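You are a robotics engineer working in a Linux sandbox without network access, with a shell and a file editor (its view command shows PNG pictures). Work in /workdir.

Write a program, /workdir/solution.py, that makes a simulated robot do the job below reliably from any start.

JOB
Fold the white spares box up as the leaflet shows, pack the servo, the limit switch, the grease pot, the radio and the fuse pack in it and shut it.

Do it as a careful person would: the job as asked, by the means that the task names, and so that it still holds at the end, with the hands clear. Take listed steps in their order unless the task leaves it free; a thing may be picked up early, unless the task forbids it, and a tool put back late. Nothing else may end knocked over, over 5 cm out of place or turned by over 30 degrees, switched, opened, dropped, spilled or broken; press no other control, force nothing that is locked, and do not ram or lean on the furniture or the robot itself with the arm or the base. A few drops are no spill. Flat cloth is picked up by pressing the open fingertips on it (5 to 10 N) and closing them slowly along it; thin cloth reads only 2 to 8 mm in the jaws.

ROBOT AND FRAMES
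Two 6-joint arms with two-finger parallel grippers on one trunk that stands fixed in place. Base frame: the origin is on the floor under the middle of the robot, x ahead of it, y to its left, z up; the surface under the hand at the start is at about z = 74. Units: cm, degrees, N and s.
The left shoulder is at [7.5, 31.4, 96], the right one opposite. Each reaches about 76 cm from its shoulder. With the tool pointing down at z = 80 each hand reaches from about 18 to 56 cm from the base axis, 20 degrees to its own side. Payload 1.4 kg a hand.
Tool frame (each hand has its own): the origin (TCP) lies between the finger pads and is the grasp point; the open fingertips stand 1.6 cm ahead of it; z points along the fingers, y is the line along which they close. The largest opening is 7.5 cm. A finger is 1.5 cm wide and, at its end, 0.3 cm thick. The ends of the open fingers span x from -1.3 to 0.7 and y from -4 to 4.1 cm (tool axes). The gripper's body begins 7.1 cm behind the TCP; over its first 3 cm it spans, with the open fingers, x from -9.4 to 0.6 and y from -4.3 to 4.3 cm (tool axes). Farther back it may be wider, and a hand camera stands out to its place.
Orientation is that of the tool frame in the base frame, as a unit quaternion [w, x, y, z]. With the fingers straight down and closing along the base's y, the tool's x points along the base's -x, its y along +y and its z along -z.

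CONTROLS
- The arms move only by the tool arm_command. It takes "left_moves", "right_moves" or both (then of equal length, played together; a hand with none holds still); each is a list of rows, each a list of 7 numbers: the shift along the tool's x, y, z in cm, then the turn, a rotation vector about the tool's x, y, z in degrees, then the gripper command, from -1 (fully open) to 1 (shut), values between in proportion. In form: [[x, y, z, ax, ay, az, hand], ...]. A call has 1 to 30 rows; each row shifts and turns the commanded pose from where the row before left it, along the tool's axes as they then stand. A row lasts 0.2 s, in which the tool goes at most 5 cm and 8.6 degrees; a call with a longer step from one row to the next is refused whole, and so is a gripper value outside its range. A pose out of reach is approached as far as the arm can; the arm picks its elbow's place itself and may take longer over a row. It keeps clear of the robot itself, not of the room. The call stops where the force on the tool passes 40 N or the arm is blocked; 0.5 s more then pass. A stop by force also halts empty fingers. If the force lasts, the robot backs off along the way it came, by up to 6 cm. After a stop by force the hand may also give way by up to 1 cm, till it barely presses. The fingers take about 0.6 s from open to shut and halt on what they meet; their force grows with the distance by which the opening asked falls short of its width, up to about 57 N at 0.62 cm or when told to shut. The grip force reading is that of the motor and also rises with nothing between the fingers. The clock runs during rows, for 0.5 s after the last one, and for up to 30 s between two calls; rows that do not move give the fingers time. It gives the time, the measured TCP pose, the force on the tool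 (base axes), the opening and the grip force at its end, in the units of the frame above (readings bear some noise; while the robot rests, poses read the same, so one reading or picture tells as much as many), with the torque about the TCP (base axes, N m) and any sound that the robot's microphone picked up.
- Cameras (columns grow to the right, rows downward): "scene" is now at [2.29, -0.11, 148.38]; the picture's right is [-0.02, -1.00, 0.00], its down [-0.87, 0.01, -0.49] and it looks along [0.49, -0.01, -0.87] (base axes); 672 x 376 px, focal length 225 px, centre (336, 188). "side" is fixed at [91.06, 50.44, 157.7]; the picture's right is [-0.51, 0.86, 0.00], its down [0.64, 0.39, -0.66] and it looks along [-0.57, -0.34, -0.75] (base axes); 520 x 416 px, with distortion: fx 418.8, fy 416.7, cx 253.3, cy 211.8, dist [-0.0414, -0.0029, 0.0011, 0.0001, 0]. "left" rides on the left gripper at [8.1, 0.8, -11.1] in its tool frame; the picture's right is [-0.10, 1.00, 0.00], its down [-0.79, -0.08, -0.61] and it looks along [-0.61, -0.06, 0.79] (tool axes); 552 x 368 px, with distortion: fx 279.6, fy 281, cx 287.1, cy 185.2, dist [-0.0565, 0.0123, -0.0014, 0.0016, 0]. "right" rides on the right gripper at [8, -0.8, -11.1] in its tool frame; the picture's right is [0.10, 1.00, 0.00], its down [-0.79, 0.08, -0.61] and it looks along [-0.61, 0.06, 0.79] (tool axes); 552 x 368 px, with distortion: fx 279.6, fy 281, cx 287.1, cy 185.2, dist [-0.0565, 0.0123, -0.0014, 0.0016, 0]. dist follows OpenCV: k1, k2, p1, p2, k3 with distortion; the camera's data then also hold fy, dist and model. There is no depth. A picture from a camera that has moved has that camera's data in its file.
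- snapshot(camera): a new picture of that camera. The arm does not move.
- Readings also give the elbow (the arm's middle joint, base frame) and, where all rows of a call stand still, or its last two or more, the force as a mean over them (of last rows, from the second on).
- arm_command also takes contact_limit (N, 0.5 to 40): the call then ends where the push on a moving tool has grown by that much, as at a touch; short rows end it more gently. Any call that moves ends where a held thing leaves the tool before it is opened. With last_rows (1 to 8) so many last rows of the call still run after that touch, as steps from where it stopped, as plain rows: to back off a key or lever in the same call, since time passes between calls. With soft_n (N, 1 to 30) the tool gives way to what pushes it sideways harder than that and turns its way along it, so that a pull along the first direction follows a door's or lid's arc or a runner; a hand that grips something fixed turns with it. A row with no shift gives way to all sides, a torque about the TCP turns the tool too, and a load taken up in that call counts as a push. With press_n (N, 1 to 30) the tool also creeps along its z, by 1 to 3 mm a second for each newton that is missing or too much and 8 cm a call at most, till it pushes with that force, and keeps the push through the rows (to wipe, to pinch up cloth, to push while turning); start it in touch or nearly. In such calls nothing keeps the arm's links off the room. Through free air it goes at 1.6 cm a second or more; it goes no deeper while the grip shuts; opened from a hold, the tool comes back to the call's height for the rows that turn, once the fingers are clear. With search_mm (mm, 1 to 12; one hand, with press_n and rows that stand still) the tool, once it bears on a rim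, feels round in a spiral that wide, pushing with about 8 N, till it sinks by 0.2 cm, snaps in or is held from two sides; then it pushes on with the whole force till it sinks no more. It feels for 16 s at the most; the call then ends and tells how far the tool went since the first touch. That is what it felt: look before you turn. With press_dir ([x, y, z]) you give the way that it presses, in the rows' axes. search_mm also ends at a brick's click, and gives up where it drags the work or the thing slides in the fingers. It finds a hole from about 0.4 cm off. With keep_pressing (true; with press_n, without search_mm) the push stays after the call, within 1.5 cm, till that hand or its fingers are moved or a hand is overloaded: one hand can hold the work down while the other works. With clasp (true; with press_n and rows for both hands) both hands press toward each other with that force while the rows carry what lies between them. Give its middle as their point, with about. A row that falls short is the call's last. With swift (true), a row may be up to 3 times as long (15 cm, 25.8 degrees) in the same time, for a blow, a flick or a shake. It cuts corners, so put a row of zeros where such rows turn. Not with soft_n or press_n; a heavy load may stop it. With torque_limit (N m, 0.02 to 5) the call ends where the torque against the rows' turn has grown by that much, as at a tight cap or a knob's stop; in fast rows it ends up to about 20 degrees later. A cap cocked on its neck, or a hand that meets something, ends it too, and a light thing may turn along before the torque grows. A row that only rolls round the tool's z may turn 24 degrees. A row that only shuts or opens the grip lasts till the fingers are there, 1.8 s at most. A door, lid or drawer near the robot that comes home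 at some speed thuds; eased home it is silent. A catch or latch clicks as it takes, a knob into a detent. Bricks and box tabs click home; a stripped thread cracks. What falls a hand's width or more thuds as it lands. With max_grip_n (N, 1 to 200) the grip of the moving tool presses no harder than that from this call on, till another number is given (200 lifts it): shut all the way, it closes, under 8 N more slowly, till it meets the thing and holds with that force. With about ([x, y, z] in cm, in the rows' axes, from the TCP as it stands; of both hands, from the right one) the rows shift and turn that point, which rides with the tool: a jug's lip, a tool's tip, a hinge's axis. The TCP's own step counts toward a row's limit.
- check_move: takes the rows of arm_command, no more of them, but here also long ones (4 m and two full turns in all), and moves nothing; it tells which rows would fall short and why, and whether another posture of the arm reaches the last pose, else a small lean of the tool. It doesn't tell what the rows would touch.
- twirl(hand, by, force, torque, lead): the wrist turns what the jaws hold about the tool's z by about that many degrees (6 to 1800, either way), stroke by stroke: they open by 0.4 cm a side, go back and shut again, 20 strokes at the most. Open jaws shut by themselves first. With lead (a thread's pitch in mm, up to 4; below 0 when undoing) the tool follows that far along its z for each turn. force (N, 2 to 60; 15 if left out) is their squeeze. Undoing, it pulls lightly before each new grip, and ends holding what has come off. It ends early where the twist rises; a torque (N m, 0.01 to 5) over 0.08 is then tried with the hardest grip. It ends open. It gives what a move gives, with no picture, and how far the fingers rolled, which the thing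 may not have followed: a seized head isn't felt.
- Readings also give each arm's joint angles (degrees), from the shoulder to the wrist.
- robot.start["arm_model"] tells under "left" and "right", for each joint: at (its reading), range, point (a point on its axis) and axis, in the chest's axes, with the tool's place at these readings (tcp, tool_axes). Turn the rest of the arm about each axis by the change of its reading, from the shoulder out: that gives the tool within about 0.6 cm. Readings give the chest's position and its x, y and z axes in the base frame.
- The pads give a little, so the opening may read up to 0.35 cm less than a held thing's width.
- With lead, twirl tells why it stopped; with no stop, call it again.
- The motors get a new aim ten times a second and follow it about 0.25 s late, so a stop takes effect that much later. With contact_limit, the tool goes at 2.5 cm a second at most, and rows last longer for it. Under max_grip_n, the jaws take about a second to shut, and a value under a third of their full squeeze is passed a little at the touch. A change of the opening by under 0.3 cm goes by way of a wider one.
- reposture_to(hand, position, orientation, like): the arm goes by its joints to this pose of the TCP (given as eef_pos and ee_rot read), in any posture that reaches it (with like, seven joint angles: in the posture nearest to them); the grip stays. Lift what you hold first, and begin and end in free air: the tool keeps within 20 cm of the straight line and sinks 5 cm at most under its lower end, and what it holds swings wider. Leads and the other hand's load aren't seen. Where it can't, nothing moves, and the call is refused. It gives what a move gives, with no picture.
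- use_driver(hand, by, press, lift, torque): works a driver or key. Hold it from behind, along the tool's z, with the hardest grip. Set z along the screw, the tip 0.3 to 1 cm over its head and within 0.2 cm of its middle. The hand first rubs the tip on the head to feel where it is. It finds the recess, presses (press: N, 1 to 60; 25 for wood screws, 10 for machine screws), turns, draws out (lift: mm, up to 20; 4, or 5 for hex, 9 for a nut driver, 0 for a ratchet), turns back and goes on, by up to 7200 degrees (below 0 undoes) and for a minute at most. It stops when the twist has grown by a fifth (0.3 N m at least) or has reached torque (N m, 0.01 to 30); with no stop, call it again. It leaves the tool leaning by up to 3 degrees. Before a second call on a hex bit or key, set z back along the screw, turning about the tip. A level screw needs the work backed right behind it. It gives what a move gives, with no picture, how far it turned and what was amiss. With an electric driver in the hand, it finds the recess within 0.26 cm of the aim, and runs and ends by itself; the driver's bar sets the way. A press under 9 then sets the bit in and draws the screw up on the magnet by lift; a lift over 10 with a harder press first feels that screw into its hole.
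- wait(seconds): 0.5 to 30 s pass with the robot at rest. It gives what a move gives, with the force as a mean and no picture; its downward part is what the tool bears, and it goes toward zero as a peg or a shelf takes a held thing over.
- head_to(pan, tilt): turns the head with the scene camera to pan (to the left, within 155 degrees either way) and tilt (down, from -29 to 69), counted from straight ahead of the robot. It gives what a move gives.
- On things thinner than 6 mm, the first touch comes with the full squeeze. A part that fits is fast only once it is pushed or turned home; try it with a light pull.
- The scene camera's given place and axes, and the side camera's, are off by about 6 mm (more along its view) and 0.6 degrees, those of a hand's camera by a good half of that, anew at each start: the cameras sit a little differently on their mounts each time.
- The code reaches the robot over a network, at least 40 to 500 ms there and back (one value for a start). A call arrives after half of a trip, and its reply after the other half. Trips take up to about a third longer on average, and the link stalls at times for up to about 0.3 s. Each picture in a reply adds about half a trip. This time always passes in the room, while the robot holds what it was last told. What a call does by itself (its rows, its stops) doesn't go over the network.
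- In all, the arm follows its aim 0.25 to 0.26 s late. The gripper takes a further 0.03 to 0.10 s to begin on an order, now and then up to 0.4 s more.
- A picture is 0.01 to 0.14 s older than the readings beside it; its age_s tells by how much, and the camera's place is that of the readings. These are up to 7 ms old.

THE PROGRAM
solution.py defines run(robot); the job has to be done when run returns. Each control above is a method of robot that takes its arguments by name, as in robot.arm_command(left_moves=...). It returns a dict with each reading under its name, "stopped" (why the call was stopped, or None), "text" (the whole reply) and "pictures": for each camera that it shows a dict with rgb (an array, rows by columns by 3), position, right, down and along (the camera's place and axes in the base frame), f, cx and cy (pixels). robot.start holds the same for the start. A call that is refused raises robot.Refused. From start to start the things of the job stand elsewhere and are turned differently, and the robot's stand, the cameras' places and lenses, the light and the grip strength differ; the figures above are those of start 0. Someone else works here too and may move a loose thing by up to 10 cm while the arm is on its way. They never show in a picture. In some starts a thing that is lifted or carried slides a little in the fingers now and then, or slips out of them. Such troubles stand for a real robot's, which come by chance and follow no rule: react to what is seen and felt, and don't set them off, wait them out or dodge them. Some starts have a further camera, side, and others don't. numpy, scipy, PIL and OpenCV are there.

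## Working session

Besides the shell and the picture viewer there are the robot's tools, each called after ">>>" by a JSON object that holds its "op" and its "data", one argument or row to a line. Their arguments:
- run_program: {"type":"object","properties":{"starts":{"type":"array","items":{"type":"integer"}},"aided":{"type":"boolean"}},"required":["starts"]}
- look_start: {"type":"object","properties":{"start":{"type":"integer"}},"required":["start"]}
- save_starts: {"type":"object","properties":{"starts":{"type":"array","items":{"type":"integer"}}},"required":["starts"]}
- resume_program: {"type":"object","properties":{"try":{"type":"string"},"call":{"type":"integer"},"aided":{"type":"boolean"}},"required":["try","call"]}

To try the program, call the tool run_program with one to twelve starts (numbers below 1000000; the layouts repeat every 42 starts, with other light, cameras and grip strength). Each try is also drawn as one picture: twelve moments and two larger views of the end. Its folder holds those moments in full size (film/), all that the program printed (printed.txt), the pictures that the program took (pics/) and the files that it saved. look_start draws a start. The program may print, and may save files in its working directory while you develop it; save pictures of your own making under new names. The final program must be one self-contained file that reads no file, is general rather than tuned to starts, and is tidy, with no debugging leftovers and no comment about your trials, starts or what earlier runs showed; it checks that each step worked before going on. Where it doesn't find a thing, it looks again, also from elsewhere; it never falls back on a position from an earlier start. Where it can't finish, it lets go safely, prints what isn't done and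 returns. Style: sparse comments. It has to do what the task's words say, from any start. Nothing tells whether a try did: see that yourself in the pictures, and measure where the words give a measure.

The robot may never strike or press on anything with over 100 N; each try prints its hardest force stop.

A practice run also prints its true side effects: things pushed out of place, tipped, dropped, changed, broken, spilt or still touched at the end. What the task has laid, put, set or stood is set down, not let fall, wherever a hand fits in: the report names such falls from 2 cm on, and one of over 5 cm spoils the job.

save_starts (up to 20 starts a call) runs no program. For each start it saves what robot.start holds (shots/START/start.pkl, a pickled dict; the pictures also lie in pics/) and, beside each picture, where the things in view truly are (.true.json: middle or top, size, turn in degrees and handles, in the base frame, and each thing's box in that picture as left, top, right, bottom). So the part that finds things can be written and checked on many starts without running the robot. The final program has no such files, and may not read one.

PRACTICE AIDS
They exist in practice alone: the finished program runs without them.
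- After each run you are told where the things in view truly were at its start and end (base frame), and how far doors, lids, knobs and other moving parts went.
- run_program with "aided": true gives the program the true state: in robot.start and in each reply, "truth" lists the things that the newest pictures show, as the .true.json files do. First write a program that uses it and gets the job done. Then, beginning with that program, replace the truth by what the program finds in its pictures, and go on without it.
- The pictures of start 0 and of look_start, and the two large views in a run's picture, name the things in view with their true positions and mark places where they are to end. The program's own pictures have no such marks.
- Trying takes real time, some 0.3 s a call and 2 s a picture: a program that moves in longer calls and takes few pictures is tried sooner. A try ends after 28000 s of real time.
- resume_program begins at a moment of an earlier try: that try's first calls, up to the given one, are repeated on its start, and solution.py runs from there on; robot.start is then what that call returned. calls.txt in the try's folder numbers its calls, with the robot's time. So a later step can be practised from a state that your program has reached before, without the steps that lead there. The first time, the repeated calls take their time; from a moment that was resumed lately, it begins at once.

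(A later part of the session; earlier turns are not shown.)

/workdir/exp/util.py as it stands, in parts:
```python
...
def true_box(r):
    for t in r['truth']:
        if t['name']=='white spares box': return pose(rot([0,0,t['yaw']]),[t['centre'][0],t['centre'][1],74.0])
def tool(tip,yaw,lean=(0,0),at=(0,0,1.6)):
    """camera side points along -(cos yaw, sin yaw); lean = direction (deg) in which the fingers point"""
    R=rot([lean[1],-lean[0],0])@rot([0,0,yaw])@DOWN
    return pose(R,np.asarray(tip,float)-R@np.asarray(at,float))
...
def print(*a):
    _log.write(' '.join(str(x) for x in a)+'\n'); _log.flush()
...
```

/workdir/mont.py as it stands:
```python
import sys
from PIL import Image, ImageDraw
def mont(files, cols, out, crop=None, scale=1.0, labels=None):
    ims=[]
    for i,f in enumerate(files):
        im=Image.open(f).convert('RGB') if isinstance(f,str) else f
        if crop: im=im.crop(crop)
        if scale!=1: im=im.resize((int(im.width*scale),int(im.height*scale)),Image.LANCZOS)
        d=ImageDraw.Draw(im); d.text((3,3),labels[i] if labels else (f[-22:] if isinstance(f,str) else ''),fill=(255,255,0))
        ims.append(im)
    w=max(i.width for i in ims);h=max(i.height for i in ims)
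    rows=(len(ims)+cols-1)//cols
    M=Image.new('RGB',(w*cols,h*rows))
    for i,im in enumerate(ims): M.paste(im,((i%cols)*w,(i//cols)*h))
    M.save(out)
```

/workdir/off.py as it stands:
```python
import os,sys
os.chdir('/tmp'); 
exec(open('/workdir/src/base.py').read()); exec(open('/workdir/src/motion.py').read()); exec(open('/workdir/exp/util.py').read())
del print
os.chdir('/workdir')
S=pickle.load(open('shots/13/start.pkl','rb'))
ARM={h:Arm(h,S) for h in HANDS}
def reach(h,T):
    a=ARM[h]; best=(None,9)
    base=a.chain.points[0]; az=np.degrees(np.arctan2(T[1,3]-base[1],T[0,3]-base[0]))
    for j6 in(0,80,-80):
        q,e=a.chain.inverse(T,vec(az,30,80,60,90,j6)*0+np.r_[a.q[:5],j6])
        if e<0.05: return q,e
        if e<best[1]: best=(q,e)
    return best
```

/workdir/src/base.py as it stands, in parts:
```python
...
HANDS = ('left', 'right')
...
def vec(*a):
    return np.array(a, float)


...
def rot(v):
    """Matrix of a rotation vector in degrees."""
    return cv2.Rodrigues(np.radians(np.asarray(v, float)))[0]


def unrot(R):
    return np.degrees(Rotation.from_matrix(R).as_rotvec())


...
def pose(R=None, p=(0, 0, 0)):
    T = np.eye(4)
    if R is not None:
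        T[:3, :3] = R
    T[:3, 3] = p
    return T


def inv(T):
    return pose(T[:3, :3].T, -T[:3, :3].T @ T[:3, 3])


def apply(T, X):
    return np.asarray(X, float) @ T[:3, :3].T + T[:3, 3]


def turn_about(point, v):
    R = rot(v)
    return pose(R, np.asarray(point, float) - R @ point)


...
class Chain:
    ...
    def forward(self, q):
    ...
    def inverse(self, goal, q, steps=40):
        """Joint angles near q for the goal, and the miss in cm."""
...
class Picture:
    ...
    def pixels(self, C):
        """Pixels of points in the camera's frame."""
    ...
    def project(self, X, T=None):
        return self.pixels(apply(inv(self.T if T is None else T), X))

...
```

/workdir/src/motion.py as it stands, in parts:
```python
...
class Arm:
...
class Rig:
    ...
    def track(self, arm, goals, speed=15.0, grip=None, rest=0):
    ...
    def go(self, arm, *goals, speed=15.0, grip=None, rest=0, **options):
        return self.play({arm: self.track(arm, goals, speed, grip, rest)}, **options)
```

View /workdir/v/b.png

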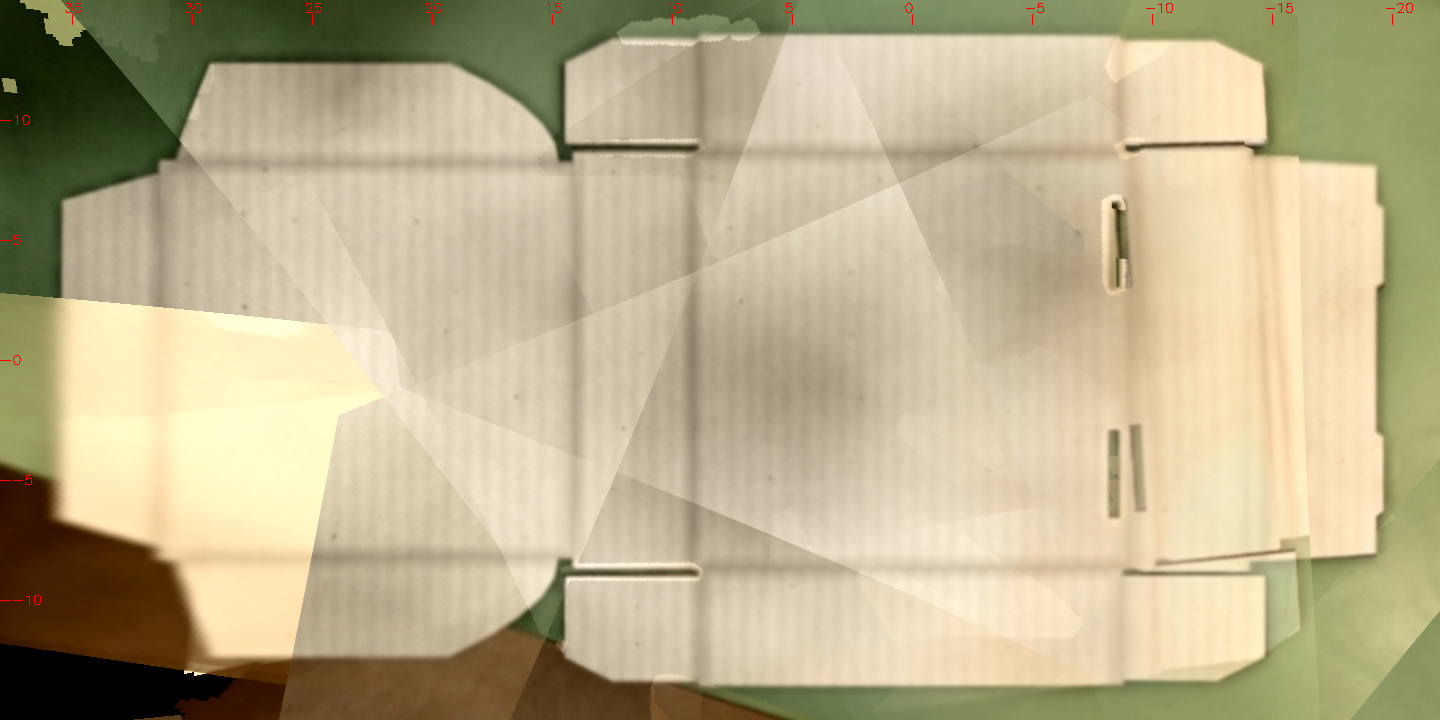

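```bash
cd /workdir; cat > src/model.py <<'EOF'


CARD = 0.28
WALL = 4.92
SIDES = {'+': 1, '-': -1}


def both(points):
    return points + [(-u, v) for u, v in points[::-1]]


def blank_panels():
    """For each panel of the flat blank: its parent, the middle of its crease, the way outward and its outline.

    The box frame lies on the table under the middle of the floor, with v toward the lid and u across.
    """
    panels = {
        'floor': (None, (0, 0), (0, 1), both([(8.65, -9.15), (8.65, 9.15)])),
        'front': ('floor', (0, -9.15), (0, -1), both([(8.65, -9.15), (8.65, -14.07)])),
        'top': ('front', (0, -14.07), (0, -1), both([(8.3, -14.07), (8.3, -14.75)])),
        'inner': ('top', (0, -14.75), (0, -1),
                  both([(8.3, -14.75), (8.3, -19.3), (6.5, -19.3), (6.3, -19.6), (3.1, -19.6), (2.9, -19.3)])),
        'back': ('floor', (0, 9.15), (0, 1), both([(8.65, 9.15), (8.65, 14.04)])),
        'lid': ('back', (0, 14.04), (0, 1), both([(8.2, 14.04), (8.2, 31.35)])),
        'flap': ('lid', (0, 31.35), (0, 1), both([(7.8, 31.35), (6.7, 35.4)]))}
    for c, s in SIDES.items():
        for name, parent, crease, out, outline in (
                ('side', 'floor', (8.65, 0), (1, 0), [(8.65, -8.8), (13.57, -8.8), (13.57, 8.8), (8.65, 8.8)]),
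                ('front ear', 'side' + c, (11.1, -8.8), (0, -1),
                 [(8.9, -8.8), (13.3, -8.8), (13.3, -12.8), (12.3, -14.7), (8.9, -14.7)]),
                ('back ear', 'side' + c, (11.1, 8.8), (0, 1),
                 [(8.9, 8.8), (13.3, 8.8), (13.3, 12.5), (12.3, 14.4), (8.9, 14.4)]),
                ('wing', 'lid', (8.2, 23), (1, 0),
                 [(8.2, 14.65), (9.4, 15.15), (10.6, 16.3), (11.6, 17.7), (12.4, 19.2), (12.4, 29.2), (8.2, 30.65)])):
            panels[name + c] = (parent, (s * crease[0], crease[1]), (s * out[0], out[1]),
                                [(s * u, v) for u, v in outline])
    return panels


PANELS = blank_panels()
NAMES = list(PANELS)
SLOTS = [[(s * 2.85, -8.62), (s * 6.55, -8.62), (s * 6.55, -8.17), (s * 2.85, -8.17)] for s in (1, -1)]


def panel_poses(angles):
    """Where each panel's flat coordinates lie in the box frame."""
    poses = {'floor': np.eye(4)}
    for name in NAMES[1:]:
        parent, crease, (a, b), _ = PANELS[name]
        poses[name] = poses[parent] @ turn_about(vec(*crease, CARD / 2), vec(b, -a, 0) * angles.get(name, 0))
    return np.array([poses[n] for n in NAMES])


def family(name):
    return [name] + [m for n in NAMES if PANELS[n][0] == name for m in family(n)]


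def rim_points(step=0.45):
    """Points along all outlines: panel, place, way outward and the panel beyond (-1 at a cut edge)."""
    outlines = [np.array(PANELS[n][3], np.float32) for n in NAMES]
    found = []
    for i, outline, hole in [(i, o, False) for i, o in enumerate(outlines)] + [(0, np.float32(s), True) for s in SLOTS]:
        for a, b in zip(outline, np.roll(outline, -1, 0)):
            length = np.linalg.norm(b - a)
            if length < 0.8:
                continue
            out = vec(b[1] - a[1], a[0] - b[0]) / length
            if (cv2.pointPolygonTest(outline, tuple(map(float, (a + b) / 2 + 0.05 * out)), False) > 0) != hole:
                out = -out
            n = max(1, int(length / step))
            for s in (np.arange(n) + 0.5) / n:
                p = a + s * (b - a)
                beyond = [j for j, o in enumerate(outlines)
                          if j != i and cv2.pointPolygonTest(o, tuple(map(float, p + 0.05 * out)), False) > 0]
                found.append((i, (*p, CARD / 2), (*out, 0), beyond[0] if beyond else -1))
    return [np.array(column) for column in zip(*found)]


RIM_PANEL, RIM_PLACE, RIM_OUT, RIM_BEYOND = rim_points()
HULLS = [cv2.convexHull(np.array(PANELS[n][3], np.float32), clockwise=False)[:, 0].astype(float) for n in NAMES]


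def hidden(points, owner, eye, poses):
    """Which points of the box frame some panel hides from the eye."""
    result = np.zeros(len(points), bool)
    for i, (T, hull) in enumerate(zip(poses, HULLS)):
        P, E = apply(inv(T), points), apply(inv(T), eye)
        a, b = P[:, 2] - CARD / 2, E[2] - CARD / 2
        crosses = (a * b < 0) & (owner != i)
        if crosses.any():
            X = P[crosses, :2] + (E[:2] - P[crosses, :2]) * (a / (a - b + 1e-12))[crosses, None]
            along = np.roll(hull, -1, 0) - hull
            along /= np.linalg.norm(along, axis=1)[:, None]
            D = X[:, None] - hull
            result[crosses] |= (along[:, 0] * D[..., 1] - along[:, 1] * D[..., 0] > -0.15).all(1)
    return result
EOF
cat > src/track.py <<'EOF'


class EdgeView:
    """A picture, prepared for laying the box's outline on it."""

    def __init__(self, picture):
        self.picture = picture
        rgb = picture.rgb.astype(np.float32)
        grey = 0.5 * rgb.min(2) + 0.5 * rgb.mean(2)
        self.white = max(np.percentile(grey, 97), 60)
        self.grey = cv2.GaussianBlur(grey, (0, 0), 0.7) / self.white
        size = 3 + 2 * int(picture.K[0, 0] / 90)
        dark = cv2.morphologyEx((self.grey < 0.36).astype(np.uint8), cv2.MORPH_OPEN, np.ones((size, size)))
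        self.covered = cv2.dilate(dark, np.ones((5, 5))).astype(np.float32)

    def sample(self, image, Q, outside):
        Q = Q.astype(np.float32)
        flat = Q.reshape(len(Q), -1, 2)
        return cv2.remap(image, flat, None, cv2.INTER_LINEAR, borderValue=outside).reshape(Q.shape[:-1])

    def features(self, C, angles, among=None):
        """The rim points that should show from the camera pose C (box frame), and how they lie in the picture."""
        poses = panel_poses(angles)
        eye = C[:3, 3]
        local = np.array([apply(inv(T), eye) for T in poses])
        face = np.sign(local[:, 2] - CARD / 2)
        place = RIM_PLACE + np.outer(face[RIM_PANEL], (0, 0, CARD / 2))
        T = poses[RIM_PANEL]
        X = np.einsum('nij,nj->ni', T[:, :3, :3], place) + T[:, :3, 3]
        fold = np.einsum('ni,ni->n', T[:, :3, 2], poses[RIM_BEYOND][:, :3, 2])
        edge = (RIM_BEYOND < 0) | (face[RIM_PANEL] != face[RIM_BEYOND]) & (fold < 0.8)
        line = ~edge & (fold > 0.97) & (RIM_BEYOND > RIM_PANEL) & (face[RIM_PANEL] > 0)
        far = np.linalg.norm(X - eye, axis=1)
        keep = (edge | line) & (np.abs(local[RIM_PANEL, 2]) > 0.12 * far) & (apply(inv(C), X)[:, 2] > 0.45 * far)
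        if among is not None:
            keep &= np.isin(RIM_PANEL, [NAMES.index(n) for n in among])
        k = np.flatnonzero(keep)
        k = k[~hidden(X[k], RIM_PANEL[k], eye, poses)]
        out = np.einsum('nij,nj->ni', T[k, :3, :3], RIM_OUT[k])
        uv = self.picture.project(X[k], C)
        t = self.picture.project(X[k] + 0.05 * np.cross(out, T[k, :3, 2]), C) - uv
        n = np.c_[-t[:, 1], t[:, 0]] / (np.linalg.norm(t, axis=1)[:, None] + 1e-9)
        n *= np.sign(((self.picture.project(X[k] + 0.05 * out, C) - uv) * n).sum(1))[:, None]
        h, w = self.grey.shape
        ok = (uv > 3).all(1) & (uv < (w - 4, h - 4)).all(1)
        return k[ok], place[k][ok], uv[ok], n[ok], line[k][ok], (self.picture.K[0, 0] / far[k])[ok]

    def response(self, uv, n, line, scale, offsets):
        """How much each point looks like its edge or crease, at offsets along the normal; nan where covered."""
        Q = uv[:, None] + offsets[None, :, None] * n[:, None]
        step = n[:, None] * np.where(line, np.clip(0.35 * scale, 1.5, 6), 1.3)[:, None, None]
        inner, middle, outer = (self.sample(self.grey, Q + s * step, np.nan) for s in (-1, 0, 1))
        e = np.where(line[:, None], 3 * (np.minimum(inner, outer) - middle), inner - outer)
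        e = np.where(inner > 0.42, e, 0)
        return np.where(self.sample(self.covered, Q, 1.0) > 0, np.nan, e)

    def score(self, C, angles, among=None, slack=2.0):
        """The evidence for this pose, and the number of points that it rests on."""
        k, _, uv, n, line, scale = self.features(C, angles, among)
        if len(k) == 0:
            return 0.0, 0
        e = self.response(uv, n, line, scale, np.linspace(-slack, slack, 5))
        e = e[~np.isnan(e).any(1)].max(1)
        return float((np.clip(e / 0.12, 0, 1) - 0.35).sum()), len(e)

    def fit(self, C, angles, free=(), reaches=(10, 6, 4, 3), trust=(1.0, 0.5)):
        """Refines the camera pose and the free hinges. trust is the doubt about the camera, in degrees and cm.

        Returns pose, angles and the share of the expected points that lie on an edge.
        """
        angles, start, share = dict(angles), C, 0.0
        for reach in reaches:
            k, place, uv, n, line, scale = self.features(C, angles)
            if len(k) < 8:
                return C, angles, 0.0
            offsets = np.arange(-reach, reach + 0.1, 0.5)
            e = self.response(uv, n, line, scale, offsets)
            seen = ~np.isnan(e[:, len(offsets) // 2])
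            e = np.nan_to_num(e)
            j = (np.minimum(e, 0.5) * (1 - 0.4 * np.abs(offsets) / reach)).argmax(1)
            for _ in range(3):
                j = np.clip(j, 1, len(offsets) - 2)
                around = np.take_along_axis(e, j[:, None] + np.arange(-1, 2), 1)
                j = j + around.argmax(1) - 1
            bend = np.minimum(around[:, 0] + around[:, 2] - 2 * around[:, 1], -1e-6)
            offset = offsets[j] + 0.5 * np.clip((around[:, 0] - around[:, 2]) / (2 * bend), -0.5, 0.5)
            ok = seen & (around[:, 1] > 0.05) & (j > 0) & (j < len(offsets) - 1)
            if ok.sum() < 8:
                return C, angles, 0.0
            weight = np.clip(around[ok, 1] / 0.2, 0.3, 1) * np.where(line[ok], 0.5, 1)
            panel, place, n, goal = RIM_PANEL[k[ok]], place[ok], n[ok], uv[ok] + offset[ok, None] * n[ok]

            def changed(x):
                return C @ pose(rot(x[:3]), x[3:6]), {**angles, **{f: angles[f] + d for f, d in zip(free, x[6:])}}

            def misses(x):
                C1, angles1 = changed(x)
                T = panel_poses(angles1)[panel]
                X = np.einsum('nij,nj->ni', T[:, :3, :3], place) + T[:, :3, 3]
                D = inv(start) @ C1
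                return np.r_[((self.picture.project(X, C1) - goal) * n).sum(1),
                             2 * unrot(D[:3, :3]) / trust[0], 2 * D[:3, 3] / trust[1], x[6:] / 15]

            x = np.zeros(6 + len(free))
            r0 = r = misses(x)
            J = np.array([(misses(0.01 * d) - r0) / 0.01 for d in np.eye(len(x))]).T
            for width in np.geomspace(reach, max(0.25 * reach, 0.7), 5):
                w = np.ones(len(r))
                w[:len(panel)] = weight / (1 + (r[:len(panel)] / width) ** 2) ** 2
                x = -np.linalg.solve(J.T @ (J * w[:, None]), J.T @ (w * r0))
                r = r0 + J @ x
            C, angles = changed(x)
            self.good = np.abs(r[:len(panel)]) < 1.2
            self.good_panels = np.bincount(panel[self.good], minlength=len(NAMES))
            self.information = J.T @ (J * w[:, None])
            share = self.good.sum() / max(seen.sum(), 30)
        return C, angles, share

    def search(self, C, angles, degrees):
        """Turns the camera to where the outline matches best."""
        k, _, uv, n, line, scale = self.features(C, angles)
        if len(k) < 8:
            return [C]
        f = self.picture.K[0, 0]
        reach = int(2.2 * f * np.radians(degrees)) + 4
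        e = np.nan_to_num(self.response(uv, n, line, scale, np.arange(-reach, reach + 1.0)))
        e = ndimage.maximum_filter1d(np.clip(e / 0.2, 0, 1), 5, axis=1) * np.where(line, 0.3, 1)[:, None]
        rays = self.picture.rays(uv)
        J = np.array([((self.picture.pixels(rays @ rot(d)) - uv) * n).sum(1) for d in np.eye(3)])
        steps = np.arange(-degrees, degrees + 0.01, 0.5)
        turns = np.stack(np.meshgrid(steps, steps, steps[::2], indexing='ij'), -1)
        at = np.clip(np.rint(turns @ J).astype(int) + reach, 0, 2 * reach)
        total = e[np.arange(len(e)), at].sum(-1)
        peaks = np.argwhere(total == ndimage.maximum_filter(total, 5))
        peaks = sorted(map(tuple, peaks), key=lambda p: -total[p])[:3]
        return [C @ pose(rot(turns[p])) for p in peaks]
EOF
cat > exp/e9.py <<'EOF'
def run(robot):
    g=Rig(robot); L,R=g.arms['left'],g.arms['right']
    B=true_box(robot.start); rng=np.random.default_rng(1); out=[]
    def keep(a,tag):
        r=robot.snapshot(camera=a.hand); out.append(dict(hand=a.hand,tag=tag,q=a.q.copy(),read=a.read.copy(),aim=a.aim.copy(),force=a.force.copy(),width=a.width,pic=r['pictures'][a.hand]))
    for a,s in((R,-1),(L,1)):
        home=a.aim.copy(); n=0
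        while n<22:
            yaw=-s*90+rng.uniform(-75,75)
            T=B@tool([rng.uniform(-12,12),rng.uniform(-12,14)+(8 if s>0 else 0),rng.uniform(3,10)],yaw,(rng.uniform(-25,25),-s*rng.uniform(-5,30)))
            q,e=a.chain.inverse(T,a.q)
            if e>0.02 or q[3]>84 or abs(q[5])>110 or T[0,3]<30: continue
            n+=1
            g.go(a,T,speed=15,rest=1); keep(a,'free')
        T=B@tool([0,0,3],-s*90,(0,-s*20)); g.go(a,T)
        for d in np.r_[np.eye(3),-np.eye(3)]:
            g.go(a,pose(None,2*d)@T,T,speed=5,rest=1); keep(a,'dir')
        for d in(1,-1):
            g.go(a,T@pose(rot([0,0,10*d])),T,speed=5,rest=1); keep(a,'dir')
        g.go(a,pose(None,(0,0,-2))@T,speed=4)
        for i in range(8):
            g.go(a,pose(None,(0,0,-0.35))@a.aim,speed=3,rest=1); keep(a,'load')
            if a.force[2]>24: break
        g.go(a,pose(None,(0,0,8))@T,home)
    pickle.dump((out,robot.start),open('cal.pkl','wb'))
EOF
./b src/base.py src/motion.py exp/util.py exp/e9.py
```

```text
(no output)
```

>>> {"op": "run_program", "data": {
  "starts": [13,8],
  "aided": true
}}

```text
start 13: the program ran to its end; ended at 173 s after 146 calls; force stops 0; side effects: none; picture: runs/017_start13/film.png
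truly, at the start (base frame, cm): white spares box middle [41.7, 1.5, 74.1], turned 18.0 degrees; servo middle [62.0, -21.9, 75.0], turned 0.0 degrees; white spares box inside top [41.7, 1.7, 74.3], turned 18.0 degrees; limit switch middle [46.9, -24.4, 74.9], turned -113.0 degrees; grease pot middle [27.3, -25.6, 75.2], turned -82.0 degrees; radio middle [28.4, 48.6, 75.0], turned -118.0 degrees; fuse pack middle [50.3, 37.4, 75.1], turned 163.0 degrees; white spares box left front ear middle [34.8, -13.0, 74.1], turned to -0.0 degrees (shut 90.0, open 0.0); white spares box wall top middle [46.1, -12.2, 74.1], turned to -0.0 degrees (shut 90.0, open 0.0); white spares box inner wall middle [47.0, -14.8, 74.1], turned to 0.0 degrees (shut 90.0, open 0.0); white spares box front wall middle [45.3, -9.5, 74.1], turned to -0.0 degrees (shut 90.0, open 0.0); white spares box left side middle [31.2, -1.8, 74.1], turned to 0.0 degrees (shut 90.0, open 0.0); line sensor middle [34.0, -36.5, 75.8], turned -90.0 degrees; long spacer middle [45.0, -36.4, 76.3], turned -90.0 degrees; white spares box lid flap middle [31.6, 33.3, 74.1], turned to 0.0 degrees (shut 90.0, open 0.0); white spares box right front ear middle [55.9, -6.3, 74.1], turned to -0.0 degrees (shut 90.0, open 0.0)
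truly, at the end (base frame, cm): white spares box middle [41.8, 1.5, 74.1], turned 18.0 degrees; servo middle [62.0, -21.9, 75.0], turned 0.0 degrees; white spares box inside top [41.7, 1.7, 74.3], turned 18.0 degrees; limit switch middle [46.9, -24.4, 74.9], turned -113.0 degrees; grease pot middle [27.3, -25.6, 75.2], turned -82.0 degrees; radio middle [28.4, 48.6, 75.0], turned -118.0 degrees; fuse pack middle [50.3, 37.4, 75.1], turned 163.0 degrees; white spares box left front ear middle [34.8, -13.0, 74.2], turned to -0.0 degrees (shut 90.0, open 0.0); white spares box wall top middle [46.2, -12.2, 74.2], turned to -0.0 degrees (shut 90.0, open 0.0); white spares box inner wall middle [47.0, -14.8, 74.2], turned to -0.0 degrees (shut 90.0, open 0.0); white spares box front wall middle [45.3, -9.5, 74.2], turned to 0.0 degrees (shut 90.0, open 0.0); white spares box left side middle [31.2, -1.8, 74.2], turned to 0.0 degrees (shut 90.0, open 0.0); line sensor middle [34.0, -36.5, 75.8], turned -90.0 degrees; long spacer middle [45.0, -36.4, 76.3], turned -90.0 degrees; white spares box right front ear middle [55.9, -6.3, 74.2], turned to 0.0 degrees (shut 90.0, open 0.0); white spares box lid flap middle [31.6, 33.3, 74.2], turned to -0.0 degrees (shut 90.0, open 0.0)
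truly, parts that move: white spares box left front ear turns from 90 (shut) to 0 (open) degrees: -0 at the start, -0 to -0 on the way, -0 at the end; white spares box wall top turns from 90 (shut) to 0 (open) degrees: -0 at the start, -0 to -0 on the way, -0 at the end; white spares box inner wall turns from 90 (shut) to 0 (open) degrees: 0 at the start, 0 to 0 on the way, -0 at the end; white spares box front wall turns from 90 (shut) to 0 (open) degrees: -0 at the start, -0 to -0 on the way, 0 at the end; white spares box left side turns from 90 (shut) to 0 (open) degrees: 0 at the start, 0 to 0 on the way, 0 at the end; white spares box lid flap turns from 90 (shut) to 0 (open) degrees: 0 at the start, 0 to 0 on the way, -0 at the end; white spares box right front ear turns from 90 (shut) to 0 (open) degrees: -0 at the start, -0 to -0 on the way, 0 at the end; white spares box back wall turns from 90 (shut) to 0 (open) degrees: -0 at the start, -0 to 0.1 on the way, 0.1 at the end

start 8: the program ran to its end; ended at 191 s after 146 calls; force stops 0; side effects: none; picture: runs/017_start8/film.png
truly, at the start (base frame, cm): white spares box middle [38.2, -1.4, 74.1], turned 8.0 degrees; servo middle [39.1, -28.1, 75.0], turned -159.0 degrees; white spares box inside top [38.2, -1.3, 74.3], turned 8.0 degrees; limit switch middle [49.4, -25.6, 74.9], turned -12.0 degrees; grease pot middle [29.1, -28.0, 75.2], turned -99.0 degrees; radio middle [38.4, 48.0, 75.0], turned 158.0 degrees; fuse pack middle [50.3, 45.1, 75.1], turned -131.0 degrees; white spares box left front ear middle [28.9, -14.6, 74.1], turned to -0.0 degrees (shut 90.0, open 0.0); white spares box front wall middle [39.9, -12.9, 74.1], turned to -0.0 degrees (shut 90.0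, open 0.0); white spares box wall top middle [40.2, -15.7, 74.1], turned to -0.0 degrees (shut 90.0, open 0.0); white spares box inner wall middle [40.6, -18.4, 74.1], turned to 0.0 degrees (shut 90.0, open 0.0); white spares box left side middle [27.2, -3.0, 74.1], turned to 0.0 degrees (shut 90.0, open 0.0); white spares box lid flap middle [33.6, 31.6, 74.1], turned to 0.0 degrees (shut 90.0, open 0.0); white spares box right front ear middle [50.9, -11.5, 74.1], turned to -0.0 degrees (shut 90.0, open 0.0); white spares box left back ear middle [25.6, 8.5, 74.1], turned to 0.0 degrees (shut 90.0, open 0.0); white spares box right side middle [49.2, 0.1, 74.1], turned to 0.0 degrees (shut 90.0, open 0.0)
truly, at the end (base frame, cm): white spares box middle [38.8, -1.2, 74.1], turned 9.0 degrees; servo middle [39.1, -28.1, 75.0], turned -159.0 degrees; white spares box inside top [38.7, -1.1, 74.3], turned 9.0 degrees; limit switch middle [49.4, -25.6, 74.9], turned -12.0 degrees; grease pot middle [29.1, -28.0, 75.2], turned -99.0 degrees; radio middle [38.4, 48.0, 75.0], turned 158.0 degrees; fuse pack middle [50.3, 45.1, 75.1], turned -131.0 degrees; white spares box left front ear middle [29.5, -14.5, 74.2], turned to 0.0 degrees (shut 90.0, open 0.0); white spares box front wall middle [40.5, -12.7, 74.2], turned to 0.0 degrees (shut 90.0, open 0.0); white spares box wall top middle [40.9, -15.5, 74.2], turned to -0.0 degrees (shut 90.0, open 0.0); white spares box inner wall middle [41.3, -18.2, 74.2], turned to -0.0 degrees (shut 90.0, open 0.0); white spares box left side middle [27.8, -2.9, 74.2], turned to 0.1 degrees (shut 90.0, open 0.0); white spares box lid flap middle [33.7, 31.8, 74.2], turned to 0.0 degrees (shut 90.0, open 0.0); white spares box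 right front ear middle [51.5, -11.2, 74.2], turned to 0.0 degrees (shut 90.0, open 0.0); white spares box left back ear middle [26.0, 8.5, 74.2], turned to 0.0 degrees (shut 90.0, open 0.0); line sensor middle [34.0, -41.5, 75.8], turned -90.0 degrees
truly, parts that move: white spares box left front ear turns from 90 (shut) to 0 (open) degrees: -0 at the start, -0 to -0 on the way, 0 at the end; white spares box front wall turns from 90 (shut) to 0 (open) degrees: -0 at the start, -0 to -0 on the way, 0 at the end; white spares box wall top turns from 90 (shut) to 0 (open) degrees: -0 at the start, -0 to -0 on the way, -0 at the end; white spares box inner wall turns from 90 (shut) to 0 (open) degrees: 0 at the start, 0 to 0 on the way, -0 at the end; white spares box left side turns from 90 (shut) to 0 (open) degrees: 0 at the start, 0 to 0.1 on the way, 0.1 at the end; white spares box lid flap turns from 90 (shut) to 0 (open) degrees: 0 at the start, 0 to 0 on the way, 0 at the end; white spares box right front ear turns from 90 (shut) to 0 (open) degrees: -0 at the start, -0 to -0 on the way, 0 at the end; white spares box left back ear turns from 90 (shut) to 0 (open) degrees: 0 at the start, 0 to 0 on the way, 0 at the end
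```

```bash
cd /workdir; cat >> off.py <<'EOF'
exec(open('/workdir/src/model.py').read()); exec(open('/workdir/src/track.py').read())
from mont import mont, Image
def draw(view,C,angles,scale=1):
    im=cv2.resize(view.picture.rgb,None,fx=scale,fy=scale,interpolation=cv2.INTER_CUBIC)
    k,_,uv,n,line,_=view.features(C,angles)
    for p,l in zip((uv+.5)*scale-.5,line): cv2.circle(im,(int(p[0]*16),int(p[1]*16)),16,(0,0,255) if l else (255,0,0),-1,cv2.LINE_AA,4)
    return Image.fromarray(im)
EOF
cat > /tmp/t.py <<'EOF'
exec(open('/workdir/off.py').read())
for st in (13,8):
    out,S0=pickle.load(open(f'runs/017_start{st}/cal.pkl','rb')); B=true_box(S0); ims=[]; t0=time.time()
    for o in out:
        v=EdgeView(Picture(o['pic'])); C0=inv(B)@v.picture.T
        res=[v.fit(C,{},reaches=(14,9,6,4,3),trust=(4,1.5)) for C in v.search(C0,{},7)]
        C,_,sh=max(res,key=lambda r:v.score(r[0],{})[0]); C,_,sh=v.fit(C,{},reaches=(3,),trust=(4,3))
        o['C']=C;o['share']=sh;o['info']=v.information; o['n']=v.good.sum()
        ims.append(draw(v,C,{}))
    print(time.time()-t0,[round(o['share'],2) for o in out])
    pickle.dump((out,S0),open(f'v/cal{st}.pkl','wb'))
    if st==13: mont(ims[:12:1],4,'v/a.png',scale=0.7)
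EOF
python3 /tmp/t.py | sed 's/np.float64//g; s/[(),]//g'
```

```text
12.188145399093628 [0.83 0.91 0.95 0.84 0.94 0.86 0.85 0.84 0.83 0.91 0.85 0.76 0.87 0.93 0.76 0.89 0.96 0.87 0.81 0.93 0.83 0.74 0.89 0.91 0.91 0.92 0.91 0.9 0.92 0.92 0.85 0.85 0.87 0.87 0.86 0.85 0.77 0.85 0.79 0.81 0.77 0.88 0.73 0.82 0.85 0.75 0.8 0.8 0.79 0.76 0.77 0.78 0.85 0.81 0.81 0.91 0.77 0.87 0.77 0.77 0.77 0.78 0.78 0.78 0.77 0.76 0.76 0.77 0.78 0.78]
11.8347749710083 [0.86 0.9 0.87 0.94 0.91 0.85 0.88 0.86 0.86 0.8 0.74 0.87 0.85 0.91 0.77 0.89 0.84 0.89 0.81 0.96 0.8 0.79 0.88 0.88 0.89 0.89 0.9 0.89 0.88 0.9 0.83 0.84 0.84 0.83 0.93 0.78 0.92 0.92 0.92 0.7 0.8 0.87 0.76 0.79 0.9 0.8 0.86 0.86 0.77 0.76 0.75 0.85 0.77 0.77 0.82 0.79 0.79 0.77 0.79 0.79 0.78 0.79 0.79 0.81 0.79 0.79 0.78 0.78 0.78 0.77]
```

View /workdir/v/a.png

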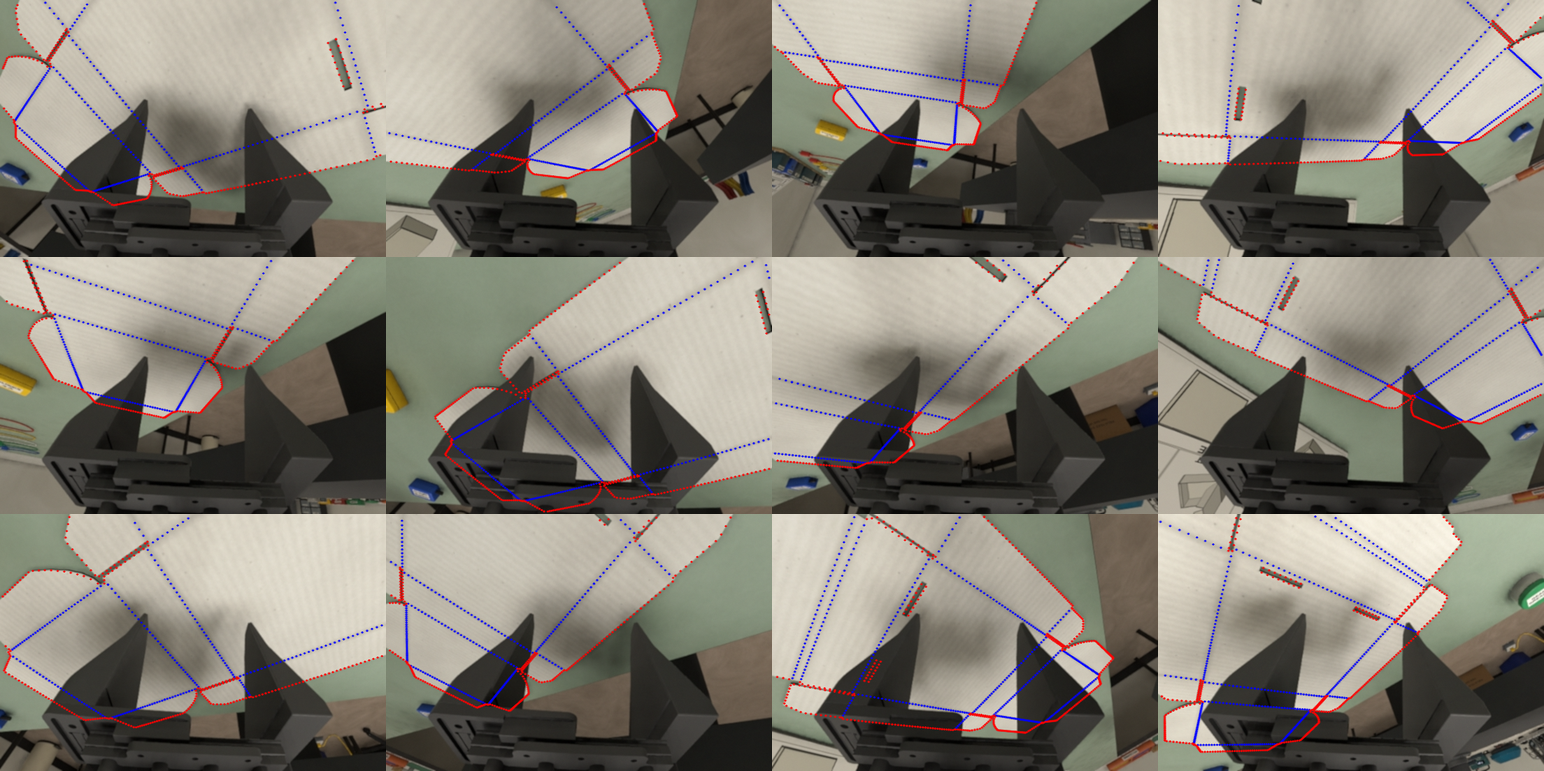

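```bash
cd /workdir; cat > /tmp/t.py <<'EOF'
exec(open('/workdir/off.py').read())
def six(D): return np.r_[D[:3,3],unrot(D[:3,:3])]
def T6(x): return pose(rot(x[3:6]),x[:3])
for st in (13,8):
    out,S0=pickle.load(open(f'v/cal{st}.pkl','rb')); B=true_box(S0)
    for h in HANDS:
        a=Arm(h,S0); O=[o for o in out if o['hand']==h]; F=[o for o in O if o['tag']=='free']
        def grav(q):
            T,J,P=a.chain.forward(q); w=apply(T,[-4.4,0,-12])
            M=[(P[1]+P[2])/2,(P[2]+P[3])/2,P[4],w]; m=[1.47,0.98,0.8,0.9]; first=[1,2,3,5]
            ax=J[3:].T
            return np.array([sum(mm*np.cross(p-P[j],[0,0,-9.8])@ax[j] for p,mm,f in zip(M,m,first) if f>=j) for j in range(6)])/100
        for o in O: o['g']=grav(o['q']); o['fk']=a.chain.forward(o['q'])[0]
        def pred(x,o,mode):
            d=x[:6].copy()
            if mode>=1: d=d+x[15:21]*o['g']
            if mode>=2: d=d+x[21:27]*np.tanh(o['g']/0.05)
            T=a.chain.forward(o['q']+d)[0]@inv(o['fk'])@o['read']
            return T@T6(x[6:12])
        def err(x,o,mode):
            Bt=B@pose(rot([0,0,x[14]]),[x[12],x[13],0]); P=pred(x,o,mode); Tt=Bt@o['C']@inv(a.mount)
            return np.r_[Tt[:3,3]-P[:3,3],unrot(Tt[:3,:3]@P[:3,:3].T)]
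        W=vec(1,1,1,.3,.3,.3)
        print(st,h,'raw rms',np.sqrt(np.mean([err(np.zeros(27),o,0)**2 for o in F],0)))
        for mode in(0,1,2):
            pr=np.r_[[.02]*6,[.1]*3,[.2]*3,1,1,.3,[.02]*12]
            r=least_squares(lambda x:np.r_[np.concatenate([err(x,o,mode)*W for o in F]),x*pr],np.zeros(27),loss='soft_l1',f_scale=0.2,max_nfev=15)
            x=r.x;print(' mode',mode,'rms',np.sqrt(np.mean([err(x,o,mode)**2 for o in F],0)),'dq',x[:6],'mount',x[6:12])
            if mode: print('       k',x[15:21],'b',x[21:27])
        if st==13:
            for o in O:
                if o['tag']!='free': print('   ',o['tag'],err(x,o,2),o['force'].round(0),(o['read'][:3,3]-o['aim'][:3,3]))
EOF
python3 /tmp/t.py
```

```text
13 left raw rms [0.23 0.82 0.24 1.09 2.51 1.2 ]
 mode 0 rms [0.09 0.12 0.14 0.21 0.23 0.18] dq [-1.09  0.81 -0.18  2.04 -0.8   0.74] mount [-0.11  0.33 -0.4  -0.32  0.15 -0.01]
 mode 1 rms [0.09 0.11 0.14 0.21 0.22 0.18] dq [-1.1   0.49 -0.06  1.98 -0.75  0.74] mount [-0.12  0.31 -0.35 -0.27  0.12 -0.01]
       k [-0.    0.03 -0.03  0.27 -0.17 -0.01] b [0. 0. 0. 0. 0. 0.]
 mode 2 rms [0.09 0.11 0.14 0.2  0.22 0.18] dq [-1.09  0.25 -0.06  0.21 -0.75  0.75] mount [-0.12  0.31 -0.34 -0.27  0.11 -0.01]
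       k [-0.    0.03 -0.02  0.22 -0.83 -0.01] b [-0.    0.25 -0.06  1.82  0.1  -0.2 ]
    dir [ 0.12  0.32 -0.06  0.32  0.05 -0.07] [ 7. -5. -3.] [-0.49  0.58 -0.42]
    dir [ 0.09  0.33  0.06  0.15 -0.08 -0.08] [-6.  5.  1.] [-0.22  0.31 -0.07]
    dir [ 0.1   0.25  0.07  0.29 -0.06 -0.05] [-6.  4.  3.] [-0.52  0.56 -0.11]
    dir [-0.03  0.17  0.05  0.2  -0.   -0.28] [-7.  4.  2.] [-0.3   0.23 -0.11]
    dir [-0.02  0.13  0.01  0.41  0.15 -0.34] [ 6. -6. -2.] [-0.58  0.63 -0.57]
    dir [ 0.    0.22 -0.05  0.34  0.14 -0.25] [-0. -0. -3.] [-0.41  0.44 -0.47]
    dir [-0.02  0.13  0.06  0.2  -0.   -0.29] [-4.  2.  2.] [-0.46  0.38 -0.19]
    dir [ 0.07  0.41 -0.06  0.22  0.11  0.01] [ 4. -4. -0.] [-0.25  0.33 -0.27]
    load [ 0.17  0.28  0.21  0.25 -0.08 -0.07] [ 1.  0. 13.] [-0.56  0.59  0.34]
    load [ 0.18  0.21  0.24  0.18 -0.09 -0.11] [ 0.  1. 18.] [-0.57  0.67  0.64]
    load [ 0.12  0.11  0.36  0.18 -0.19 -0.32] [-4.  1. 22.] [-0.51  0.76  0.86]
    load [ 0.1   0.07  0.44  0.13 -0.25 -0.2 ] [-7.  4. 28.] [-0.48  0.79  1.12]
13 right raw rms [0.15 0.76 0.52 0.71 1.78 1.01]
 mode 0 rms [0.08 0.14 0.11 0.19 0.26 0.23] dq [-0.94  0.59  0.24  1.19 -0.96 -1.02] mount [-0.09  0.37 -0.07  0.04 -0.14 -0.02]
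 mode 1 rms [0.07 0.12 0.11 0.17 0.22 0.22] dq [-0.98 -0.07 -0.61  1.16 -1.07 -1.03] mount [-0.1   0.35  0.16 -0.   -0.12 -0.02]
       k [-0.    0.02  0.19  0.48  1.26  0.06] b [0. 0. 0. 0. 0. 0.]
 mode 2 rms [0.08 0.12 0.11 0.16 0.22 0.22] dq [-0.98 -0.01 -0.35  1.07 -1.06 -1.06] mount [-0.11  0.36  0.15 -0.02 -0.14 -0.02]
       k [-0.    0.02  0.21  0.35  1.1   0.06] b [ 0.   -0.01 -0.35  0.14  0.03  1.1 ]
    dir [ 0.09 -0.07 -0.02 -0.2  -0.02  0.01] [ 8.  4. -2.] [-0.26 -0.16 -0.31]
    dir [-0.02  0.   -0.02 -0.17 -0.05  0.14] [ 5.  4. -2.] [-0.35 -0.2  -0.13]
    dir [ 0.08 -0.01  0.13  0.   -0.15  0.05] [-0. -0.  3.] [-0.18  0.01  0.23]
    dir [-0.    0.    0.12 -0.14 -0.16  0.09] [-8. -5.  2.] [0.01 0.16 0.22]
    dir [ 0.16 -0.16  0.11  0.05 -0.16 -0.09] [-7. -6.  1.] [0.17 0.23 0.11]
    dir [ 0.07 -0.05 -0.04 -0.23  0.02 -0.08] [ 1.  1. -4.] [ 0.02  0.04 -0.32]
    dir [ 0.1  -0.1  -0.01 -0.16  0.   -0.02] [ 7.  4. -3.] [-0.31 -0.17 -0.2 ]
    dir [ 0.08 -0.05  0.11 -0.15 -0.1   0.13] [-6. -5.  1.] [0.14 0.15 0.27]
    load [ 0.    0.09  0.11 -0.15 -0.14  0.25] [-2. -2.  3.] [-0.16 -0.15  0.27]
    load [ 0.05  0.06  0.17 -0.16 -0.15  0.25] [-4. -3.  7.] [-0.2  -0.12  0.53]
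    load [ 0.04  0.1   0.21  0.   -0.27  0.24] [ 0.  0. 12.] [-0.19 -0.15  0.82]
    load [ 0.08  0.06  0.3   0.03 -0.3   0.22] [ 0.  0. 16.] [-0.22 -0.11  1.07]
    load [ 0.12  0.06  0.37  0.08 -0.37  0.2 ] [-3. -2. 22.] [-0.26 -0.1   1.34]
    load [ 0.12  0.12  0.45  0.12 -0.41  0.2 ] [-3. -1. 26.] [-0.26 -0.16  1.6 ]
8 left raw rms [0.44 0.4  0.16 2.   1.09 2.94]
 mode 0 rms [0.1  0.08 0.06 0.22 0.28 0.27] dq [ 0.65  0.46 -0.25  1.11  1.43  3.72] mount [ 0.11  0.07 -0.18 -0.71  0.05 -0.04]
 mode 1 rms [0.1  0.08 0.05 0.21 0.27 0.26] dq [ 0.64  0.2  -0.6   1.06  1.5   3.68] mount [ 0.09  0.05 -0.08 -0.61 -0.01 -0.04]
       k [-0.    0.01  0.08  0.3   0.42  0.01] b [0. 0. 0. 0. 0. 0.]
 mode 2 rms [0.1  0.08 0.05 0.2  0.28 0.27] dq [ 0.64  0.1  -0.34  0.44  1.48  3.69] mount [ 0.09  0.06 -0.08 -0.62 -0.   -0.04]
       k [0.   0.01 0.09 0.2  0.34 0.  ] b [ 0.    0.1  -0.34  0.69  0.02  0.1 ]
8 right raw rms [0.47 0.84 0.63 1.63 1.83 1.76]
 mode 0 rms [0.19 0.16 0.08 0.17 0.35 0.35] dq [-0.74  0.95 -0.68  2.85 -0.16 -2.88] mount [ 0.02  0.46  0.16  0.23 -0.38 -0.03]
 mode 1 rms [0.19 0.13 0.07 0.15 0.29 0.35] dq [-0.77  0.98 -2.1   2.75 -0.31 -2.85] mount [ 0.01  0.47  0.34  0.11 -0.33 -0.04]
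       k [ 0.   -0.04  0.33  0.28  2.21  0.  ] b [0. 0. 0. 0. 0. 0.]
 mode 2 rms [0.18 0.13 0.07 0.15 0.27 0.35] dq [-0.79  0.52 -1.06  2.7  -0.31 -2.9 ] mount [-0.01  0.47  0.34  0.09 -0.36 -0.04]
       k [-0.   -0.05  0.35  0.04  1.61  0.  ] b [ 0.    0.52 -1.07  0.18  0.1   0.07]
```

```bash
cd /workdir; cat > /tmp/t.py <<'EOF'
exec(open('/workdir/off.py').read())
def T6(x): return pose(rot(x[3:6]),x[:3])
ims=[]
for st in (13,8):
    out,S0=pickle.load(open(f'v/cal{st}.pkl','rb')); B=true_box(S0)
    print(S0['left_eef_pos'],S0['left_ee_rot'],S0['left_joint angles'],S0['pictures']['left']['right'])
    for h in HANDS:
        a=Arm(h,S0); O=[o for o in out if o['hand']==h]; F=[o for o in O if o['tag']=='free']
        for o in O: o['fk']=a.chain.forward(o['q'])[0]
        def tool_(x,o): return a.chain.forward(o['q']+x[:6])[0]@inv(o['fk'])@o['read']
        def err(x,o):
            Bt=B@pose(rot([0,0,x[14]]),[x[12],x[13],0]); P=tool_(x,o)@a.mount@T6(x[6:12]); D=inv(Bt@o['C'])@P
            d=np.r_[unrot(D[:3,:3]),D[:3,3]]
            cov=np.linalg.inv(o['info'])*4+np.diag([.2]*3+[.08]*3)**2
            return np.linalg.solve(np.linalg.cholesky(cov),d)
        pr=1/np.r_[[1.5]*5,2.5,[.35]*3,[.35]*3,.1,.1,.3]
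        r=least_squares(lambda x:np.r_[np.concatenate([err(x,o) for o in F]),x*pr],np.zeros(15),loss='soft_l1',f_scale=2,max_nfev=15)
        x=r.x; M=a.mount@T6(x[6:12]); print(st,h,'dq',x[:6],'mount',x[6:12],'chi',np.sqrt(np.mean(r.fun**2)).round(2),'given',a.mount[:3,3],'fit',M[:3,3])
        mx=np.percentile([o['pic']['rgb'].mean(2) for o in F],85,axis=0); pic=Picture(F[0]['pic'])
        for s in(-1,1):
            e=pic.project(vec(0.6,s*3.9,1.6),M); x0,y0=e.astype(int)-20
            c=cv2.resize(mx[y0:y0+40,x0:x0+40].astype(np.uint8),None,fx=6,fy=6,interpolation=cv2.INTER_CUBIC); c=np.dstack([c]*3)
            for col,MM in(((255,0,0),M),((0,0,255),a.mount)):
                for P in([0.6,s*3.75,1.6],[0.6,s*4.05,1.6],[-0.3,s*3.75,1.6],[0.6,s*3.75,0.6]):
                    p=(pic.project(vec(*P),MM)-(x0,y0)+.5)*6; cv2.circle(c,(int(p[0]),int(p[1])),2,col,-1)
            ims.append(Image.fromarray(c))
        print('   load tipz',[(round(o['force'][2]),[round(apply(tool_(x,o),[xx,s*3.9,1.6])[2]-74.28,2) for s in(1,-1) for xx in(0.6,)]) for o in O if o['tag']=='load'])
mont(ims,4,'v/a.png')
EOF
python3 /tmp/t.py | sed 's/np.float64//g'
```

```text
[25.08, 47.42, 101.16] [-0.002, -0.004, 1.0, 0.003] [-36.4, 4.7, 0.0, 92.5, 82.8, 90.4, -35.9] [0.09 1.   0.  ]
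13 left dq [-1.07  0.84 -0.2   2.02 -0.79  0.61] mount [ 0.28  0.39 -0.24  0.2   0.25  0.1 ] chi 1.01 given [  8.07   0.77 -11.17] fit [  7.88   1.03 -11.6 ]
   load tipz [(13, [(-0.31), (0.14)]), (18, [(-0.35), (0.08)]), (22, [(-0.47), (-0.06)]), (28, [(-0.56), (-0.15)])]
13 right dq [-0.88  0.54  0.25  1.21 -0.9  -0.99] mount [ 0.32  0.09  0.05 -0.17  0.04 -0.07] chi 1.03 given [  7.97  -0.8  -11.13] fit [  7.9   -0.47 -11.14]
   load tipz [(3, [(0.04), (-0.22)]), (7, [(-0.05), (-0.31)]), (12, [(-0.1), (-0.39)]), (16, [(-0.2), (-0.48)]), (22, [(-0.28), (-0.56)]), (26, [(-0.36), (-0.65)])]
[25.42, 46.5, 98.44] [-0.004, -0.004, 1.0, -0.002] [-34.7, 4.3, 0.0, 99.2, 77.0, 90.1, -34.2] [ 0.09  1.   -0.01]
8 left dq [ 0.68  0.31 -0.12  1.04  1.43  3.75] mount [-0.09  0.05 -0.17  0.22  0.62  0.33] chi 0.83 given [  8.07   0.82 -11.2 ] fit [  8.14   0.74 -11.36]
   load tipz [(2, [(0.02), (0.11)]), (4, [(-0.21), (-0.13)]), (10, [(-0.3), (-0.22)]), (17, [(-0.4), (-0.34)]), (22, [(-0.49), (-0.43)]), (28, [(-0.59), (-0.52)])]
8 right dq [-0.75  0.84 -0.57  2.82 -0.12 -2.81] mount [ 0.47 -0.17  0.16 -0.33 -0.1  -0.26] chi 1.32 given [  7.98  -0.76 -11.14] fit [  8.07  -0.3  -10.91]
   load tipz [(7, [(0.17), (-0.11)]), (13, [(0.06), (-0.22)]), (18, [(-0.02), (-0.3)]), (24, [(-0.12), (-0.4)])]
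```

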